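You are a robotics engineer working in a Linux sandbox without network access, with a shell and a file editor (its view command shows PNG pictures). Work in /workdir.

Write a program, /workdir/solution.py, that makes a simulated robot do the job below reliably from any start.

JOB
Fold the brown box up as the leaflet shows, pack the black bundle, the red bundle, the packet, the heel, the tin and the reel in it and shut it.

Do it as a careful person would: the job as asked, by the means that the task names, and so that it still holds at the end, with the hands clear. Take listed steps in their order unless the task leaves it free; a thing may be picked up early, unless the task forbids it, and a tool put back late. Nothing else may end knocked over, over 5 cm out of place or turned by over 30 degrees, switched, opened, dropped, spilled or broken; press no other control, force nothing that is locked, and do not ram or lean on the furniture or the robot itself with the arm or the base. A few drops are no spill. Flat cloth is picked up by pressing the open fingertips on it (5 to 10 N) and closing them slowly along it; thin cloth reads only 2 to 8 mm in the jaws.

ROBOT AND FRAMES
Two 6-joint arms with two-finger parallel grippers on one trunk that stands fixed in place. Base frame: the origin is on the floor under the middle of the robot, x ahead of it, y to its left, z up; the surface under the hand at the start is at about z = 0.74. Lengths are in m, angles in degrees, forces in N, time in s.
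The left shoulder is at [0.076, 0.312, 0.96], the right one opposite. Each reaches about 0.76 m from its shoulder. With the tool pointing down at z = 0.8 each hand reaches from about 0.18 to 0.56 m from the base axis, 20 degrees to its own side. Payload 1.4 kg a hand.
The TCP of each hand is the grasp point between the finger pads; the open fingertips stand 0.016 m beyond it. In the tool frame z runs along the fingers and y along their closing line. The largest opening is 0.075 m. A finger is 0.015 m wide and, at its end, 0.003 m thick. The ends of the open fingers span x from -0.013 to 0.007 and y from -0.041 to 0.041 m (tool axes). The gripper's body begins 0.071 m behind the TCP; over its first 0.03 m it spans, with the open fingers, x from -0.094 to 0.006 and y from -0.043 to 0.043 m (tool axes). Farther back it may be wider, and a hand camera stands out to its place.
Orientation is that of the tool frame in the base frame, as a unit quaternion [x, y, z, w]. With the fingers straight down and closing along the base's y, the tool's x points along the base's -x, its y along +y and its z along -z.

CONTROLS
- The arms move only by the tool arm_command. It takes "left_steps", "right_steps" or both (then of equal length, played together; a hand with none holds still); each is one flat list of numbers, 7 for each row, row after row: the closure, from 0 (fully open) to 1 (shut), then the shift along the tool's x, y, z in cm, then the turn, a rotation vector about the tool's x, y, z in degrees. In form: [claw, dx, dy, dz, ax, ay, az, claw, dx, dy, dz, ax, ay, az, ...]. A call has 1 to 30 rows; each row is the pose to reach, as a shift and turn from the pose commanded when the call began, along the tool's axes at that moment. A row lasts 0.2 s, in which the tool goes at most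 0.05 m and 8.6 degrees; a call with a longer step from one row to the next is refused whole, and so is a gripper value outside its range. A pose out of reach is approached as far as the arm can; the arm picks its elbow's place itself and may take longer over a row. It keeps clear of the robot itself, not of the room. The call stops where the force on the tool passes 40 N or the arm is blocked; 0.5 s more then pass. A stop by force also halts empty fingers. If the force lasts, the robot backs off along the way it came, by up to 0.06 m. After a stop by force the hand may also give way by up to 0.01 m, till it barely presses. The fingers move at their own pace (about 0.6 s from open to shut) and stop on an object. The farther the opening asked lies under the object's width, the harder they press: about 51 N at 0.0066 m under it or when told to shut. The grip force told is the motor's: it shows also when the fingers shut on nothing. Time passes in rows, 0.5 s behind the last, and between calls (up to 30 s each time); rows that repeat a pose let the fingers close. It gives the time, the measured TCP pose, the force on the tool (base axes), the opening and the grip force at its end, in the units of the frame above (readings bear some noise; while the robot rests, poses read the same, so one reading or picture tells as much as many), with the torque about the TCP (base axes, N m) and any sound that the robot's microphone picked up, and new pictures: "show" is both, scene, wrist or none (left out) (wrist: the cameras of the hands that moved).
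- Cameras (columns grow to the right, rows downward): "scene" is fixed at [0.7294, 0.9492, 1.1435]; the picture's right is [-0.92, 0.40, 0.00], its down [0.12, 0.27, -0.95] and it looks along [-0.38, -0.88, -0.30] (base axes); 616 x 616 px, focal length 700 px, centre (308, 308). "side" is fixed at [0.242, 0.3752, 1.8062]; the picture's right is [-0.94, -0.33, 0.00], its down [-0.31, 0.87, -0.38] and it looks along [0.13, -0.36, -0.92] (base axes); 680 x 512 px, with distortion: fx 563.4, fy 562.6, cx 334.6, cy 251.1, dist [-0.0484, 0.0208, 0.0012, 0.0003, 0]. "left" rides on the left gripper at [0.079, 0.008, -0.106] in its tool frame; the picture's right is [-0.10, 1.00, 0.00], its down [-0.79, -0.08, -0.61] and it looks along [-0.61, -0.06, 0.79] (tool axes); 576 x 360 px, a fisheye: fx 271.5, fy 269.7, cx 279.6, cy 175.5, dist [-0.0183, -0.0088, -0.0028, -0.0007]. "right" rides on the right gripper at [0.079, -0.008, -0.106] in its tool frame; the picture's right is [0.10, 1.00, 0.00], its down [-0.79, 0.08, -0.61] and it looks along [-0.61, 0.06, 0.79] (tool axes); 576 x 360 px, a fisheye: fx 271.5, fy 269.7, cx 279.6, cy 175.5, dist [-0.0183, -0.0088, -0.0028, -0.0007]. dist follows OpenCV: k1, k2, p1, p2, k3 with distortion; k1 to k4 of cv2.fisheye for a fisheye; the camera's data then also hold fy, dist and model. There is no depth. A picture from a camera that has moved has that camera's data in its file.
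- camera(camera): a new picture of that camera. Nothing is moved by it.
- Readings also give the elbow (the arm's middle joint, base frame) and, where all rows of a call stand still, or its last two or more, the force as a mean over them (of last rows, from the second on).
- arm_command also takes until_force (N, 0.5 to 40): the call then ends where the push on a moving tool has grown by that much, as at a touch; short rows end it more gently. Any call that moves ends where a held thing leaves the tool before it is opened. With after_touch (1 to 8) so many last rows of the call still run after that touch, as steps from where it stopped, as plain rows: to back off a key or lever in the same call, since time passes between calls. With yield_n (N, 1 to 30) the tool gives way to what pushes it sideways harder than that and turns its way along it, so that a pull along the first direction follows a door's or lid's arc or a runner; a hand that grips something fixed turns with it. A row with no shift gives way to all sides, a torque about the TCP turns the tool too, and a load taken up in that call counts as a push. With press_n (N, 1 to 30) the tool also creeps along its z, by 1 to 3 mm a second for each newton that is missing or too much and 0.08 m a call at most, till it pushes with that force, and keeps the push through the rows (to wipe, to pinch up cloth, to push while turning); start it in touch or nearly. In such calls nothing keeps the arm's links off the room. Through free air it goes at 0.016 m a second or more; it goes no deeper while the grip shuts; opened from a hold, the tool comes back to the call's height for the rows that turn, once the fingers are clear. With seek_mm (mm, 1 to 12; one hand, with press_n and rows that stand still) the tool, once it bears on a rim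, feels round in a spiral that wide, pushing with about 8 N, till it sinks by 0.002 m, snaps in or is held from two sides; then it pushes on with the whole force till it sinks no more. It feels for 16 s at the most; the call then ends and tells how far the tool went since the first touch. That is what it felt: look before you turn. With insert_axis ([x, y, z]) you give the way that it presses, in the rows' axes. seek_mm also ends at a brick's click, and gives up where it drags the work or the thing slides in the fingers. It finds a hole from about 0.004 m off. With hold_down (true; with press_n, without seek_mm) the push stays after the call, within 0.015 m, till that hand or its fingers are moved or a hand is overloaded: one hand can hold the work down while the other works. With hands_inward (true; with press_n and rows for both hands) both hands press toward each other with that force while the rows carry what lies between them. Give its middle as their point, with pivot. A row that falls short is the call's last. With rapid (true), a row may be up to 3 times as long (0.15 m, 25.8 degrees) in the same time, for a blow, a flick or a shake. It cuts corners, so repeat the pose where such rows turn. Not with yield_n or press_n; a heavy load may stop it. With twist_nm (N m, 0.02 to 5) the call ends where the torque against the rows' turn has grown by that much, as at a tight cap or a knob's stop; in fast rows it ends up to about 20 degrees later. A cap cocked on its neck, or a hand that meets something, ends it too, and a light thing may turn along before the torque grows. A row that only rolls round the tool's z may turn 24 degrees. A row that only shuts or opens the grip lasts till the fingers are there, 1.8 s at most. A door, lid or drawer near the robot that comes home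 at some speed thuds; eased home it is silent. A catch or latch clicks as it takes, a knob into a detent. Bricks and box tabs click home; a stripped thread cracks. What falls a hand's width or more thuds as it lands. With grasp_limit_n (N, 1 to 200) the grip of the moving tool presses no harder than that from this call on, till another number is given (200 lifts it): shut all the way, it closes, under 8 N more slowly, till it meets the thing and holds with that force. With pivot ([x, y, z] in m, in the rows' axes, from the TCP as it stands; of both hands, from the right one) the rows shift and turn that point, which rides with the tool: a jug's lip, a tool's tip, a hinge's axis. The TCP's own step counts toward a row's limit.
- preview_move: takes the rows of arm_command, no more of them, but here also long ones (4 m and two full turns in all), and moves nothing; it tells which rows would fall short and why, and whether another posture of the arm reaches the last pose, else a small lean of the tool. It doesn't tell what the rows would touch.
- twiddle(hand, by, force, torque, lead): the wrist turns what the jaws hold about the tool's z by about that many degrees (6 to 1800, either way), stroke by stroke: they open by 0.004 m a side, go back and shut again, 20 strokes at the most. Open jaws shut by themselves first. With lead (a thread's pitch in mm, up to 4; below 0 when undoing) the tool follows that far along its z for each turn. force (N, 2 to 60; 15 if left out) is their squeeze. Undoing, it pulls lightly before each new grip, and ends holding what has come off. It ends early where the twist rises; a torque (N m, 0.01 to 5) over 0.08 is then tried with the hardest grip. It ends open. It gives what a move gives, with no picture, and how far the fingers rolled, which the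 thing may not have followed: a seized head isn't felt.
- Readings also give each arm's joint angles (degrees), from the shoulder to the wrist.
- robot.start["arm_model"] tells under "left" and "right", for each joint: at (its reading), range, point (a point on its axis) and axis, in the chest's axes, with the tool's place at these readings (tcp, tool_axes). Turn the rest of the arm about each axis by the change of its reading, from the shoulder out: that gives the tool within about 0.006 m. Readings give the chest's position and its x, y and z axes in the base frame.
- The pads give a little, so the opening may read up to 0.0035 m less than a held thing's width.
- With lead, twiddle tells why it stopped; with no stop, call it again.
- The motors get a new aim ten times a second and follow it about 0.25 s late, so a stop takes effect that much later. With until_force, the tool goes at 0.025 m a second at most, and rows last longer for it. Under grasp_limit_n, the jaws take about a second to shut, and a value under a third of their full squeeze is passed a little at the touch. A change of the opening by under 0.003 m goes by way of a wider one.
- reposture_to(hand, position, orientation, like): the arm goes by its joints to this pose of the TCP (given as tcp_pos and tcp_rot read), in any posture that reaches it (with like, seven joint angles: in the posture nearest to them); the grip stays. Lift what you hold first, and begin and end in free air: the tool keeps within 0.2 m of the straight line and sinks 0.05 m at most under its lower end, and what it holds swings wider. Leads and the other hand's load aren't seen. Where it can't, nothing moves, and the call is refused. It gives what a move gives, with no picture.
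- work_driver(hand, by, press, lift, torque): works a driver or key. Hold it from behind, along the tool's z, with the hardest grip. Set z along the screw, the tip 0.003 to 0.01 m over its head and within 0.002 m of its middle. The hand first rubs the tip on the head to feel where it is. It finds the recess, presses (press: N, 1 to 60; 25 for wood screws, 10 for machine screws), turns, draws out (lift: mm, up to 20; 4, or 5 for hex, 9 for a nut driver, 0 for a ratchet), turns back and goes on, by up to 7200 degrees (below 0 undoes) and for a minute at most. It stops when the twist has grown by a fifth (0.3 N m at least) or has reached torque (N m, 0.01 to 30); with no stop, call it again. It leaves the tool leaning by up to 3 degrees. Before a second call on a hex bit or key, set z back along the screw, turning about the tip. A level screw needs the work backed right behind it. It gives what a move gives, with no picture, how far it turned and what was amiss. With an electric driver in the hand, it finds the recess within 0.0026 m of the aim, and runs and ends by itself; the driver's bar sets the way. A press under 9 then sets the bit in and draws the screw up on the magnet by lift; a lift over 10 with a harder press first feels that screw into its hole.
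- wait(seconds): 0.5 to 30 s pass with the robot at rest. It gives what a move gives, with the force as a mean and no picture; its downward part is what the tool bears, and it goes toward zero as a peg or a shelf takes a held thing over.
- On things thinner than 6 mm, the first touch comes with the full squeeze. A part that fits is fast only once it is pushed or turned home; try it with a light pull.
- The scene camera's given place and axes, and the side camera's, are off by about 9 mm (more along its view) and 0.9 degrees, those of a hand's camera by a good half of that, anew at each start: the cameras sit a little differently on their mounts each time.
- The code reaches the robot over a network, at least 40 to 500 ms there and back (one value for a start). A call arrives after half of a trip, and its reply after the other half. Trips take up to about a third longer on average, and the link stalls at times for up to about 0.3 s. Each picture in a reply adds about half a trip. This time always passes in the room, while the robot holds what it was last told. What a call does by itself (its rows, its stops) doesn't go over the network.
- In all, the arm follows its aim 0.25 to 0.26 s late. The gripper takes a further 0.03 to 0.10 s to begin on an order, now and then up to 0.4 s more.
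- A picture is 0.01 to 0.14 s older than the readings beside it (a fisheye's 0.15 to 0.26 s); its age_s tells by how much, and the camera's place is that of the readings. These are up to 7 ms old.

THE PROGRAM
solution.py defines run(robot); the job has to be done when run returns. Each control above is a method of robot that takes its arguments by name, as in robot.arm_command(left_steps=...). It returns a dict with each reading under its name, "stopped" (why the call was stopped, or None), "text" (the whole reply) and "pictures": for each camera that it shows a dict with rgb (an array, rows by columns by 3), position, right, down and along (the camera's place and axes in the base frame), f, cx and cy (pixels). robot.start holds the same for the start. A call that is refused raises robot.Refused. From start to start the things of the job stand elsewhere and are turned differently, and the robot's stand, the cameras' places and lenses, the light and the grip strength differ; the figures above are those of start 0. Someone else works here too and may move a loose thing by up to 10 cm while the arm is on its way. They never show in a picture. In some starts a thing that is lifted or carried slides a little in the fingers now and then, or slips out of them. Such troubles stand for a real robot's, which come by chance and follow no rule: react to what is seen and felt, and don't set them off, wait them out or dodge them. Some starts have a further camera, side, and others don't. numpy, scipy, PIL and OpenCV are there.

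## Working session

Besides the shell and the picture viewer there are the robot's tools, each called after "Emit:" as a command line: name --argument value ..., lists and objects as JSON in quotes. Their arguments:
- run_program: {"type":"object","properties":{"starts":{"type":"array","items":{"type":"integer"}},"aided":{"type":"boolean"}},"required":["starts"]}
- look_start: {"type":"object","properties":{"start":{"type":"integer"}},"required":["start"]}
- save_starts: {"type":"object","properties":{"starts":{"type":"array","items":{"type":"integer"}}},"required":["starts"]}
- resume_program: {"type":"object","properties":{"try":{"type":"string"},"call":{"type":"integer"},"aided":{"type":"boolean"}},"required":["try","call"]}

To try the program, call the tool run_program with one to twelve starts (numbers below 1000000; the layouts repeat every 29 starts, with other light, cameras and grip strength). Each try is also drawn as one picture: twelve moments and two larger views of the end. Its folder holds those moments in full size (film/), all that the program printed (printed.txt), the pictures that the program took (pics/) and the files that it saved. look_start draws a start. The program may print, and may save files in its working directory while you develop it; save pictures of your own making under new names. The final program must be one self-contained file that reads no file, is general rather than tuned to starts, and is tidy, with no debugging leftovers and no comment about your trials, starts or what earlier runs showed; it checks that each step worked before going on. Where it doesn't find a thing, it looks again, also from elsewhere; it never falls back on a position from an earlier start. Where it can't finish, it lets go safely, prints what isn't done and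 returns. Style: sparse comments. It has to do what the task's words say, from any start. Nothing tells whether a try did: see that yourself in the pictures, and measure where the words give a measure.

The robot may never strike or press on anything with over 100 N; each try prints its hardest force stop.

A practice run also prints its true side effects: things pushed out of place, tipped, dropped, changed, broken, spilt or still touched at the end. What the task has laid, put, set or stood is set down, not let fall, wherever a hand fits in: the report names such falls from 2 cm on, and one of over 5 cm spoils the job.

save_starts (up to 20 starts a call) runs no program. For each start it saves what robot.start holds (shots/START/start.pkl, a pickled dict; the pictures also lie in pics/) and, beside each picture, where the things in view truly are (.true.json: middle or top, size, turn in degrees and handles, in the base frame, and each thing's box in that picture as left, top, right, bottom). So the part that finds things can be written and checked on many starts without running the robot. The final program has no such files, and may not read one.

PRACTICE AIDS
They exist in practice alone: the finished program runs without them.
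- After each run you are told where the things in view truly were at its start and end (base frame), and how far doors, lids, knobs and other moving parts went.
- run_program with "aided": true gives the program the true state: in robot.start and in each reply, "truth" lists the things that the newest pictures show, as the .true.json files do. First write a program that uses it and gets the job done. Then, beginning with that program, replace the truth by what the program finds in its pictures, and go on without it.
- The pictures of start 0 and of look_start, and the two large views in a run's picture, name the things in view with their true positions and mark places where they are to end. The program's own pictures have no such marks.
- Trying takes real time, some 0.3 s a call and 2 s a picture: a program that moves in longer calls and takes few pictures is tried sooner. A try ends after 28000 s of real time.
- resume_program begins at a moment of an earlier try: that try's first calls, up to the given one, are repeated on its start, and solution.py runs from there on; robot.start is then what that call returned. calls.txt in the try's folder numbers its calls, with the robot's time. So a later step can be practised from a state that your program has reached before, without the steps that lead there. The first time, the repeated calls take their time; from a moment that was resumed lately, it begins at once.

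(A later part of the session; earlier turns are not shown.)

```bash
cd /workdir && sed -n '/provoked/,$p' runs/089_start3/log.txt | cut -c1-200 | head -48
```

```text
  RECOVER 355 provoked ['ensure', 'front', 'front_up', '_lf2']
   OFF 360 right 26 mm 4.5 deg [ 33.6  39.3 100.6  30.7  89.2  30.8] [-1.3  2.4  4.9]
#365 look ensure lr n156 s0.95 box err [-6, -1, 0] -0 front=45(+3) top=55(+64?) inner=17(+51?) Lfear=86(+5) Rside=68(+9) Rfear=80(+9)
#382 pick left black bundle g31.7/74.9 (340,80) y4 t0 
#386 set_down left black bundle g40.6/74.9 (340,80) y4 t0 
#389 look tidy lr n166 s0.95 box err [-5, 0, 0] -0 top=55(+77?) inner=17(+47?) Lfear=86(+5)
#392 look aim lr n135 s0.90 box err [-3, -2, 0] -0 top=55(+82?) inner=17(+48?)
#394 take_wall right g74.7/2.2 (337,82) y4 t0 Rside=84 Rbear=101 Rfear=81 back=7 front=45 inner=17 top=55
#397 look aim lr n111 s0.97 box err [-2, -1, 0] 0 top=55(+82?) inner=17(+44?)
   STOP 398 ['left'] row 9 (row 9: the arm would meet the robot's body; short by 0.004 m and 0.0 degr [219.  83.  89.]
#400 look aim lr n54 s0.76 box err [-3, -1, 0] 0 top=57(+80?) inner=17(+43?) Lfear=86(+5)
     roll aim -1 F 0.0 [-48.5  27.5] front=44 top=57 inner=17 Lside=89 Lfear=86 Rfear=86
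     roll aim -1 F 0.0 [-54.   26.9] front=56 top=57 inner=17 Lside=88 Lfear=87 Rfear=87
     roll aim 140 F 5.0 [-67.9  17.8] front=59 top=58 inner=18 Lside=88 Lfear=87 Rfear=88
#403 roll_front left g36.1/2.2 (338,78) y4 t0 Rside=90 front=59 top=58 inner=18 Rbear=101 Lfear=87 Rfear=88 Lside=88
     latch [-93.9  13.9] gap 31.2 grip 18.4 F -4 front=50 top=63 inner=24
     latch [-76.9  38.4] gap 2.9 grip 14.9 F 2 front=88 top=6 inner=-1
#405 !! latch_front the left hand missed its grip (338,77) y4 t0 top=6 Rside=90 front=88 Rbear=101 Lfear=89 Rfear=90 Lside=88
  RECOVER 405 the left hand missed its grip ['ensure', 'front', 'front_up', '_lf2', 'latch_front', 'check_grip']
   RESYNC 413 left
#416 look ensure lr n152 s0.86 box err [-4, 0, 0] -0 front=51(-13) top=31(-17?) inner=9(+58?) back=9(-4) Lfear=85(+6) Rside=85(+4)
#427 look tidy lr n155 s0.90 box err [0, 0, 0] 0 front=51(-5) top=31(-55?) inner=9(+81?) Lfear=85(+4) Rside=85(+4)
#430 look aim lr n125 s0.93 box err [-3, -2, 0] -1 front=51(-5) top=31(-60?) inner=9(+86?) Rfear=83(+7)
#432 take_wall right g74.5/1.9 (349,80) y3 t0 Rside=89 Rbear=101 Rfear=86 back=8 front=51 top=31 inner=9
#435 look aim lr n97 s0.81 box err [-1, 0, 0] 0 front=51(-5) top=31(-65?) inner=9(+91?)
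   STOP 436 ['left'] row 8 (row 8: the arm would meet the robot's body; short by 0.023 m and 2.0 degr [211.  85. 120.]
#436 !! roll_front the left arm fell short (352,78) y2 t0 Rside=92 Rbear=101 inner=9 top=31 Rfear=89 front=51 back=8 Lfear=85
  RECOVER 436 the left arm fell short ['roll_front', 'travel', '_go3', 'go', 'move', 'play']
   STOP 439 ['left'] row 1 (row 1: the arm would meet the robot's body; short by 0.005 m and 2.0 degr [210.  86. 119.]
   RESYNC 444 left
#447 look ensure lr n157 s0.90 box err [2, 0, 0] 1 front=51(-4) top=31(-66?) inner=9(+92?) Lfear=85(+4) Rside=85(+5)
#458 look tidy lr n155 s0.90 box err [2, 0, 0] 1 top=31(-72?) inner=9(+97?) Lfear=85(+6) Rside=85(+4) Rfear=83(+7)
#461 look aim lr n124 s0.91 box err [-1, -2, 0] 0 front=51(-6) top=31(-73?) inner=9(+99?) Rside=85(+4) Rfear=83(+7)
#463 take_wall right g74.8/2.1 (351,82) y4 t0 Rside=89 Rbear=101 Rfear=86 back=8 front=50 top=31 inner=9
#466 look aim lr n93 s0.78 box err [-1, -1, 0] -0 top=31(-70?) inner=9(+93?)
   STOP 467 ['left'] row 8 (row 8: the arm would meet the robot's body; short by 0.016 m and 2.0 degr [212.  86. 115.]
#469 look aim lr n53 s0.78 box err [0, -2, 0] 0 front=50(+6) top=31(-79?) inner=9(+74?) Rfear=89(+5)
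     roll aim -1 F 0.0 [-38.2  75.9] front=55 top=35 inner=11 Lside=87 Lfear=86 Rfear=89
     roll aim -1 F 0.0 [-39.8  76.9] front=62 top=40 inner=12 Lside=87 Lfear=86 Rfear=89
     roll aim 83 F 5.0 [-47.1  57. ] front=60 top=48 inner=13 Lside=87 Lfear=86 Rfear=89
     roll aim 103 F 4.5 [-60.7  39.3] front=44 top=42 inner=12 Lside=87 Lfear=83 Rfear=89
#473 roll_front left g56.3/2.1 (357,81) y3 t0 Rside=92 inner=12 top=42 front=44 Rbear=101 Lfear=83 Rfear=89 Lside=87
     latch [-103.2   19. ] gap 30.1 grip 4.8 F -4 front=42 top=57 inner=15
     latch [-102.7   18.3] gap 30.3 grip 6.2 F -8 front=42 top=58 inner=15
     latch [-103.2   18. ] gap 30.3 grip 6.7 F -12 front=41 top=58 inner=15
     latch [-79.8  39. ] gap 2.7 grip 21.4 F 2 front=90 top=2 inner=-4
#477 !! latch_front the left hand missed its grip (357,81) y3 t0 Rside=92 front=90 inner=-4 Rbear=101 Lfear=90 Rfear=90 Lside=83
  RECOVER 477 the left hand missed its grip ['ensure', 'front', 'front_up', '_lf2', 'latch_front', 'check_grip']
```

```bash
cd /workdir && F='s/top=[0-9]*([-+0-9?]*) //; s/[LR][fb]ear=[0-9]*([-+0-9?]*) *//g'; sed -n '/saved h/,$p' runs/089_start8/log.txt | grep -v "^     fol\| look \|OFF" | cut -c1-130 | sed "$F" | head -60; sed -n '/^#727 bend/,/^#741/p' runs/089_start9/log.txt | cut -c1-120; grep -E "home|^#3[2-5].*(take_wall|raise|roll)" runs/089_start3/log.txt | cut -c1-100; sed -n '140,226p' src/e_track.py
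```

```text
== saved h at call 409 t None
#415 take_front left g8.7/74.5 (349,11) y4 t0 Lbear=97 back=25
#430 pick left black bundle g32.1/74.5 (346,-3) y-24 t0 
  DROPPED black bundle 432
#432 !! set_down the left hand missed its grip (346,-3) y-24 t0 top=80 Lfear=90 inner=99 front=90 Lside=90 Lbear=97 Rfear=90 back=
  RECOVER 432 the left hand missed its grip ['bring', 'set_down', 'check_grip']
#462 pick left black bundle g33.9/74.5 (346,-3) y-24 t0 
#468 set_down left black bundle g42.3/74.5 (346,-3) y-24 t0 
  packed black bundle in_box True seen [ 1. 24.  0.] true (array([-1., 25., 13.]), 0)
#479 pick left reel g32.7/74.5 (346,-3) y-24 t0 
  DROPPED reel 481
#481 !! set_down the left hand missed its grip (346,-3) y-24 t0 Lside=90 top=80 Lbear=97 inner=99 Lfear=90 front=90 back=23 Rbear=
  RECOVER 481 the left hand missed its grip ['bring', 'set_down', 'check_grip']
#501 pick left reel g60.9/74.5 (346,-3) y-24 t0 
#532 pick left reel g60.5/74.5 (344,-1) y-24 t0 
#536 pick left reel g60.5/74.5 (344,-1) y-24 t0 
#548 drag left reel g66.2/74.5 (344,-1) y-24 t0 
#556 pick left reel g61.3/74.5 (344,-1) y-24 t0 
#570 pick left reel g61.1/74.5 (344,-1) y-24 t0 
#601 pick left reel g61.1/74.5 (344,-1) y-24 t0 
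  packed reel in_box True seen [-12.  59.   0.] true (array([-27.,  79.,  20.]), 90)
#611 drag left packet g0.0/74.5 (344,-1) y-24 t0 
#619 pick left packet g39.6/74.5 (344,-1) y-24 t0 
#630 !! set_down the packet stands on something (344,-1) y-24 t0 Lside=90 Lfear=90 top=80 inner=99 front=90 Lbear=97 back=23 Rfear
  RECOVER 630 the packet stands on something ['bring', 'set_down']
#648 pick left packet g68.1/74.5 (344,-1) y-24 t0 
#656 drag left packet g0.1/74.5 (344,-1) y-24 t0 
#658 pick left packet g67.4/74.5 (344,-1) y-24 t0 
#662 drag left packet g0.0/74.5 (344,-1) y-24 t0 
#666 pick left packet g67.7/74.5 (344,-1) y-24 t0 
#678 pick left packet g68.0/74.5 (344,-1) y-24 t0 
  packed packet in_box True seen [29. 79.  0.] true (array([ 8., 71., 32.]), 90)
#685 take_front left g8.7/74.5 (342,0) y-23 t0 Lbear=97 back=23
#700 pick right red bundle g74.7/32.1 (387,18) y29 t0 
#706 set_down right red bundle g74.7/40.8 (387,18) y29 t0 
  packed red bundle in_box True seen [  5. -18.  -0.] true (array([  3., -20.,  13.]), 0)
#717 pick right tin g74.7/46.1 (387,18) y29 t0 
#723 set_down right tin g74.7/54.7 (387,18) y29 t0 
  packed tin in_box True seen [ 26. -63.   0.] true (array([ 25., -66.,  13.]), 0)
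#734 drag right heel g74.7/0.0 (387,18) y29 t0 
#744 pick right heel g74.7/48.7 (387,18) y29 t0 
  DROPPED heel 746
#746 !! set_down the right hand missed its grip (387,18) y29 t0 top=79 Rfear=90 inner=100 Rside=90 front=90 Rbear=94 Lfear=90 back
  RECOVER 746 the right hand missed its grip ['bring', 'set_down', 'check_grip']
#776 pick right heel g74.7/23.4 (387,18) y29 t0 
#787 set_down right heel g74.7/32.2 (388,14) y28 t0 
  packed heel in_box True seen [-10. -69.   0.] true (array([-12., -73.,  28.]), 85)
#808 take_front left g8.6/74.7 (389,14) y28 t0 Lbear=97 back=23
#821 pick left packet g63.2/74.7 (345,0) y-22 t0 
#833 pick left packet g67.5/74.7 (345,0) y-22 t0 
#837 drag left packet g0.0/74.7 (345,0) y-22 t0 
#849 pick left packet g68.0/74.7 (345,0) y-22 t0 
#853 drag left packet g0.0/74.7 (345,0) y-22 t0 
#865 pick left packet g67.8/74.7 (345,0) y-22 t0 
#869 drag left packet g0.1/74.7 (345,0) y-22 t0 
#873 pick left packet g67.7/74.7 (345,0) y-22 t0 
  packed packet in_box False seen False true (array([ 7., 70., 32.]), 90)
#891 take_front left g8.5/74.7 (343,1) y-21 t0 Lbear=97 back=23
#907 drag right heel g74.6/0.0 (358,12) y48 t0 
#919 drag right heel g74.6/0.0 (358,12) y48 t0 
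#727 bend_flap  g0.1/0.0 (399,-14) y22 t0 flap=110 lid=62
     fol l 3.5 [47 47 74][40 74] r 3.0 [-61 -39  85][-62  85] back=nan lid=64 flap=110 [399. -14.]
     fol l 3.9 [46 47 72][40 72] r 2.7 [-62 -38  79][-64  79] back=nan lid=66 flap=110 [399. -14.]
     fol l 4.3 [46 47 71][39 71] r 2.3 [-63 -38  74][-65  74] back=nan lid=68 flap=110 [399. -14.]
     fol l 4.5 [43 47 68][38 69] r 2.1 [-64 -37  68][-65  68] back=nan lid=70 flap=110 [399. -14.]
     fol l 4.7 [42 47 67][37 67] r 2.2 [-66 -38  61][-66  63] back=nan lid=73 flap=108 [399. -14.]
     fol l 4.8 [42 47 65][37 66] r 2.3 [-67 -37  55][-66  57] back=nan lid=75 flap=108 [399. -14.]
     fol l 4.9 [42 47 63][36 64] r 2.3 [-67 -36  49][-66  51] back=nan lid=78 flap=108 [399. -14.]
     fol l 5.2 [42 47 63][36 62] r 2.2 [-66 -37  49][-66  49] back=nan lid=80 flap=108 [399. -14.]
     fol l 5.0 [43 47 59][35 61] r 0.0 [-74 -43  59][-80  56] back=nan lid=86 flap=93 [399. -14.]
     fol l 5.4 [44 47 59][35 58] r 0.0 [-100  -40   87][-100   88] back=88 lid=87 flap=91 [399. -14.]
     fol l 6.0 [44 48 58][34 56] r 0.0 [-102  -37   87][-100   88] back=88 lid=87 flap=91 [399. -14.]
#741 tuck_flap  g0.1/0.0 (399,-13) y22 t0 lid=58 flap=83
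home [355.  17.] middle 16.966117178752157 edge 228 {'packet': [248.0, 264.0], 'black bundle': [-32.
#329 take_wall right g74.9/2.2 (361,26) y1 t0 Rside=86 Rbear=102 Rfear=80 Lbear=98
#339 raise_front left g0.0/2.2 (356,23) y0 t0 Rside=87 inner=3 top=4 Rbear=102 front=77 Lfear=87 Rfe
#355 roll_front left g36.0/2.2 (355,21) y0 t0 inner=37 top=98 Rside=92 front=88 Rbear=102 Lfear=90 R
        """Matches edges within a window that narrows as the fit gets surer."""
        prior = np.diag(1 / self.sigma ** 2)
        window = np.diag(self.sigma ** 2) if spread is None else spread
        for _ in range(rounds):
            H, b, matched, expected = prior.copy(), -prior @ self.x, 0, 0
            for i, edges in enumerate(self.edges()):
                if not len(edges.index):
                    continue
                J = self.jacobian(i, edges)
                noise = np.where(edges.outline, 0.35 + 0.3 * edges.scale, 0.5 + 0.9 * edges.scale)
                doubt = np.sqrt(np.minimum(((J @ window) * J).sum(1), 900) + noise ** 2)
                offsets = OFFSETS * np.maximum(doubt / 4.5, 0.4)[:, None]
                near = np.exp(-0.5 * (offsets / doubt[:, None]) ** 2)
                weight = edges.score(offsets) ** 3 * near + 1e-9
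                total = weight.sum(1)
                shift = (weight * offsets).sum(1) / total
                spreading = (weight * (offsets - shift[:, None]) ** 2).sum(1) / total
                sure = weight.max(1) / (weight.max(1) + np.where(edges.outline, 0.03, 0.02))
                w = sure / (noise ** 2 + 0.5 * spreading + 0.15 * doubt ** 2) * np.clip(1 - spreading / doubt ** 2, 0.1, 1)
                H += J.T @ (J * w[:, None])
                b += J.T @ (w * shift)
                clear = edges.outline & (sample(edges.picture.free, edges.px).min(1) > 0.9)
                matched, expected = matched + (sure[clear] > 0.6).sum(), expected + clear.sum()
            self.covariance = np.linalg.inv(H)
            self.set(self.x + self.covariance @ b)
            window = 0.4 * window + 0.6 * self.covariance
        self.matched, self.share = matched, matched / max(expected, 1)
        self.doubt = dict(zip(HINGES, np.sqrt(np.diag(self.covariance))[6:20]))
        return self

    def scan(self, hinge, values):
        """Jumps to the angle at which the hinge's panels match best, if the fit has settled at another."""
        k, scores = HINGES.index(hinge), []
        among = CARRIES[PIECE_PANEL, k] & ~(PIECE_CREASE & (PIECE_PANEL == k + 1))
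        for value in values:
            shape, total = Shape(self.box, {**self.angles, hinge: value}), 0
            for edges in (Edges(p, camera, shape, among) for p, camera in zip(self.pictures, self.cameras)):
                if len(edges.index):
                    score = edges.score(np.outer(0.5 + edges.scale, [-1, 0, 1])).max(1)
                    total += (score - 0.35) @ (edges.broadside * (sample(edges.picture.free, edges.px).min(1) > 0.9))
            scores.append(total - 0.6 * np.log1p(((value - self.start[1][k]) / self.sigma[6 + k]) ** 2))
        best = values[np.argmax(scores)]
        if abs(best - self.angles[hinge]) > 4:
            self.start[1][k], self.x[6 + k] = best, 0
            self.set(self.x)
            self.refine(5, self.covariance + np.diag(np.eye(len(self.x))[6 + k] * 9))


def search_box(pictures, box, angles, reach, turn):
    """The place on the table near `box` at which most of the box's surface falls on card in the pictures."""
    points = Shape(pose(0 * Z, rot(Z, -heading(box[:3, 0])) @ box[:3, :3]), angles).surface()
    votes = [cv2.blur(np.where(p.light > np.log(60), 2 * p.card - 1, p.card) * p.free, (5, 5)) for p in pictures]
    random = np.random.default_rng(0)
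    middle, spread = np.array([*box[:2, 3], heading(box[:3, 0])]), np.array([reach, reach, turn], float) / 2
    for count in (900, 300, 300, 200, 200, 200):
        tries = middle + spread * random.normal(size=(count, 3))
        P = np.array([apply(pose([x, y, box[2, 3]], rot(Z, yaw)), points) for x, y, yaw in tries])
        score = sum(sample(vote, p.project(P)).sum(1) for p, vote in zip(pictures, votes))
        best = tries[np.argsort(-score)[:12]]
        middle, spread = best.mean(0), 1.3 * best.std(0) + 0.1 * spread
    return pose([*middle[:2], box[2, 3]], rot(Z, middle[2] - heading(box[:3, 0])) @ box[:3, :3])


def calibrate(hands, sightings, box):
    """Fits the arms' errors and the blank's place to the camera poses measured against the blank."""
    n = len(Arm.SIGMA)
    views = [(s.pictures[0], inv(s.box) @ s.cameras[0] @ inv(hands[s.pictures[0].hand].mount),
              np.linalg.inv(np.linalg.cholesky(3 * s.covariance[20:, 20:] + np.diag(np.repeat([1.2, 0.4], 3) ** 2))))
             for s in sightings]

    def place(x):
        return box @ pose([x[-3], x[-2], 0], rot(Z, x[-1]))

    def residual(x):
        for i, hand in enumerate(hands.values()):
            hand.arm.set_error(x[i * n:(i + 1) * n])
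        out, B = [], place(x)
        for picture, seen, weight in views:
            T, S = hands[picture.hand].arm.real(picture.q, picture.way), B @ seen
            turn = np.degrees(cv2.Rodrigues(T[:3, :3] @ S[:3, :3].T)[0].ravel())
            out.append(weight @ np.r_[apply(T, TIP) - apply(S, TIP), turn])
        return np.concatenate(out)

    x = np.zeros(2 * n + 3)
    for scale in (10, 3, 1.5, 1.5):
        x = robust_step(residual, x, np.r_[Arm.SIGMA, Arm.SIGMA, 30, 30, 5], scale)
    return place(x), np.abs(residual(x)).reshape(-1, 6).max(1)
```

```bash
cd /workdir && wc src/*.py && cat src/g_moves.py
```

```text
   127    521   3421 src/a_geometry.py
   119    802   6117 src/b_camera.py
   288   1548  12996 src/c_arms.py
    58    385   2686 src/d_box.py
   226   1608  13060 src/e_track.py
   139    999   7651 src/f_things.py
   202   1218   9834 src/g_moves.py
   349   2103  17797 src/h_fold.py
   352   2196  18172 src/i_pack.py
   235   1199  11034 src/j_job.py
  2095  12579 102768 total


# ---- looking and moving

# Fingertip places over the table with their leans, for the survey and for measuring the arms' errors.
WATCH = (335, 240, 250, 6, 24, 110)
SURVEY = [(300, 230, 255, 8, 0, 180), (470, 290, 225, 10, 0, 90), (310, 270, 250, 8, 0, 90), WATCH]
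SEARCH = [(330, 130, 240, 10, 0, 150), (470, 200, 215, 25, 0, 180), (280, 340, 240, 0, 0, 130)]
TOUR = [(300, 200, 100, 0, 0, 150), (330, 80, 85, 0, 0, 180), (350, 25, 85, 15, 25, 180), (460, 40, 90, 15, 22, 180),
        (360, 130, 95, 10, 45, 180), (430, 130, 90, 22, 0, 180), (455, 110, 90, -4, 5, 160), (490, 220, 90, 0, 0, 110),
        (450, 50, 150, -8, 32, 110), (400, -30, 100, 28, 15, 90), (390, 75, 85, 0, 0, 90), (290, 10, 100, 0, 25, 90),
        (290, 70, 90, 8, -12, 80), (270, 140, 110, 0, 40, 95), WATCH]
CAMERA_SIGMA = np.repeat([2.5, 0.6], 3)


class Worker:
    def __init__(self, robot):
        self.rig = Rig(robot)
        self.hands = self.rig.hands
        self.box, self.displaced, self.white = None, False, {}
        self.angles, self.doubt = dict.fromkeys(HINGES, 0.0), dict.fromkeys(HINGES, 0.4)
        self.offset = dict.fromkeys(HANDS, np.eye(4))

    def picture(self, hand):
        picture = self.rig.picture(hand)
        if self.white:
            picture.develop(self.white[hand], self.hands[hand].mount)
        return picture

    def survey(self, poses=SURVEY, hands=HANDS):
        pictures = []
        for place in poses:
            self.rig.move(**{h: [Step(self.over_table(h, *place), 75, pace=40, swing=True), Step()] for h in hands})
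            pictures += map(self.picture, hands)
        return pictures

    def calibrate(self):
        """Measures the cameras' mounts and colours and the arms' errors, with the flat blank as the gauge."""
        def sight(pictures, box):
            return Sighting(pictures, box, self.angles, [0.01] * 6, self.doubt, np.repeat([15, 3], 3)).refine()

        pictures = self.survey()
        for name, hand in self.hands.items():
            own = [p for p in pictures if p.hand == name]
            self.white[name], hand.mount = find_white(own), fit_mount(own, hand.mount)
            for picture in own:
                self.rig.locate(picture).develop(self.white[name], hand.mount)
        for _ in range(3):
            box = search_box(pictures, on_table(400, 0), self.angles, 200, 60)
            tours = [self.survey(TOUR, [hand]) for hand in HANDS]
            sightings = [sight([p], box) for p in pictures + tours[0] + tours[1]]
            good = [s for s in sightings if s.matched > 20 and s.share > 0.85]
            if min(sum(s.pictures[0].hand == hand for s in good) for hand in HANDS) >= 8:
                self.box, misses = calibrate(self.hands, good, box)
                if np.mean(misses > 4) < 0.08 and self.look().share > 0.8:
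                    return [self.rig.locate(p) for p in pictures]
            for hand in self.hands.values():
                hand.arm.set_error(0 * hand.arm.error)
            pictures = self.survey()
        raise Failed("the flat blank was not found")

    def expect(self, doubt, angles):
        self.angles.update(angles)
        self.doubt.update(dict.fromkeys(angles, doubt))

    def look(self, *hands, near=False, tipped=False, scan=()):
        """Updates the box's pose and folds; `near` also keeps what the pictures show of each arm's error."""
        pictures = [self.picture(hand) for hand in hands or HANDS]

        def sight(box, sigma):
            seen = Sighting(pictures, box, self.angles, sigma, self.doubt, CAMERA_SIGMA).refine()
            for hinge in scan:
                seen.scan(hinge, np.arange(-4, 126, 3.0))
            return seen

        seen = sight(self.box, [8, 8, 5, 3, 3, 4]) if tipped else sight(flat(self.box), [6, 6, 0.3, 0.2, 0.2, 2])
        if seen.share < 0.7 and not tipped:
            wide = sight(search_box(pictures, flat(self.box), self.angles, 120, 30), [10, 10, 0.3, 0.2, 0.2, 4])
            if wide.share > seen.share + 0.15 and wide.matched > seen.matched:
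                seen = wide
        self.displaced = apart(self.box, seen.box)[0] > 35
        self.box, self.angles = seen.box, seen.angles
        self.doubt = {n: min(self.doubt[n], 2 + 1.5 * seen.doubt[n]) for n in HINGES}
        self.offset = dict.fromkeys(HANDS, np.eye(4))
        if near:
            self.offset.update({p.hand: p.T @ inv(camera) for p, camera in zip(pictures, seen.cameras)})
        return seen

    def aim(self, *hands, **how):
        """Looks from close by before a hand makes contact."""
        self.look(*hands, near=True, **how)
        if self.displaced:
            raise Failed("the box is not where it was")

    def frame(self, hand):
        return self.offset[hand] @ self.box

    def at(self, hand, tip, z=-Z, x=-X, point=TIP, frame=None):
        m = MIRROR[hand]
        return (self.frame(hand) if frame is None else frame) @ tool(m * tip, m * z, m * x, m * point)

    def over_table(self, hand, x, y, z, *angles):
        return self.at(hand, [x, y, z], *lean(*angles), frame=on_table(0, 0))

    def way(self, hand, v):
        return self.frame(hand)[:3, :3] @ (MIRROR[hand] * v)

    def where(self, hand, point=TIP):
        return MIRROR[hand] * apply(inv(self.frame(hand)) @ self.hands[hand].T, MIRROR[hand] * point)

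    def go(self, hand, *steps, squeeze=None):
        self.rig.move(squeeze, **{hand: steps})

    def attempt(self, hand, *steps, squeeze=None):
        try:
            self.go(hand, *steps, squeeze=squeeze)
        except Stopped:
            return False
        return True

    def eased(self, hand, T):
        """T with the fingers tipped away from the arm's foot as far as its reach demands."""
        arm, tip = self.hands[hand].arm, apply(T, TIP)
        for deg in range(0, 61, 4):
            M = about(tip, np.cross(tip - arm.points[0], Z), deg) @ T
            q, room = arm.solve(M)
            if room > -np.inf and q[2] > 32 and q[3] < arm.high[3] - 4:
                return M
        return T

    def travel(self, hand, T, gap=None, height=110.0, pace=15.0):
        """Up, across and down to T."""
        A = self.hands[hand].goal
        top = max(TABLE + height, min(A[2, 3], T[2, 3]))
        up, over = (self.eased(hand, pose(Z * max(0, top - M[2, 3])) @ M) for M in (A, T))
        if self.hands[hand].astray:
            self.go(hand, Step(up, pace=20))
            self.rig.resync(hand)
        self.go(hand, Step(up, pace=20), Step(over, gap, pace=40, swing=True), Step(T, pace=pace))

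    def park(self, *hands):
        for hand in hands or HANDS:
            H, T = self.hands[hand], self.over_table(hand, *WATCH)
            if apart(H.goal, T)[0] > 15:
                up = self.eased(hand, pose(Z * max(0, TABLE + 170 - H.goal[2, 3])) @ H.goal)
                self.go(hand, Step(up, pace=20), Step(T, pace=40, swing=True), Step(gap=75, rows=2))
                self.rig.resync(hand)

    def hold(self, hand, x, y, force, inward):
        """Pins the bottom to the table."""
        leaning = lean(np.interp(x, [0, 100], [10, 15]), inward)
        self.travel(hand, self.at(hand, [x, y, 85], *leaning), 0)
        self.aim()
        self.go(hand, Step(self.at(hand, [x, y, 25], *leaning), pace=15), Step(self.at(hand, [x, y, -3], *leaning), pace=6))
        self.go(hand, Step(pose(-2 * Z) @ self.hands[hand].T, push=-force * Z, rows=3))

    def let_up(self, hand, by=25):
        self.go(hand, Step(rows=2), Step(self.eased(hand, pose(by * Z) @ self.hands[hand].goal), pace=10))

    def let_go(self, hand, gap=30, by=55):
        H = self.hands[hand]
        if H.push.any():
            self.attempt(hand, Step(H.T, rows=3))
        self.attempt(hand, Step(None, gap, rows=3))
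        self.go(hand, Step(H.goal @ pose(-by * Z), pace=14))

    def against(self, hand, panel, angles, spot, z, x, away=0.0):
        """The pose in which the shut fingers touch a panel's outer face, their tip over this spot of the blank."""
        F, m = frames({**self.angles, **angles})[panel], MIRROR[hand]
        T = tool(apply(F, m * [*spot, 0]), m * z, m * x)
        P = apply(inv(F) @ T, FINGERS)
        depth = P[depth_in(PANELS[panel][3], P) > 0, 2].max()
        T = pose(-(depth + away) * F[:3, 2]) @ T
        T = T @ pose(Z * max(0, 3.5 - apply(T, FINGERS)[:, 2].min()) / T[2, 2])
        return self.frame(hand) @ T, self.frame(hand)[:3, :3] @ F[:3, 2]

    def grip_on(self, hand, panel, angles, spot, into, flat_side):
        """The pose for gripping a panel at a spot of the blank, the fingers pointing along `into` on it."""
        F, m = frames({**self.angles, **angles})[panel], MIRROR[hand]
        return self.frame(hand) @ F @ tool(m * [*spot, MID], m * [*into, 0], m * [*flat_side, 0])

    def push_over(self, hand, panel, spot, leaning, end, force, back, dwell=0, also=lambda a: {}):
        """Pushes a panel round its crease, leaning on it as hard as it takes, and follows it as it springs back."""
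        H, first, steps = self.hands[hand], self.angles[panel], []

        def at(a, away=0.0):
            return self.against(hand, panel, {panel: a, **also(a)}, spot, *leaning(a), away)

        for a in np.linspace(first, end, int((end - first) / 8) + 2):
            T, normal = at(a)
            steps.append(Step(T, push=normal * force * min(1, (a - first) / 20), pace=6))
        self.go(hand, *steps)
        most = 2.5 * force
        for _ in range(6):
            self.go(hand, Step(T, push=normal * force, pace=5, rows=2))
            short = (apply(T, TIP) - H.tip) @ normal
            if short < 1.5 or force >= most:
                break
            force = min(most, force + 0.8 * short / H.give(normal))
        if dwell:
            self.rig.wait(dwell)
        self.go(hand, *[Step(at(a, 3)[0], pace=6) for a in np.linspace(end, end - back, 7)[1:]])
```

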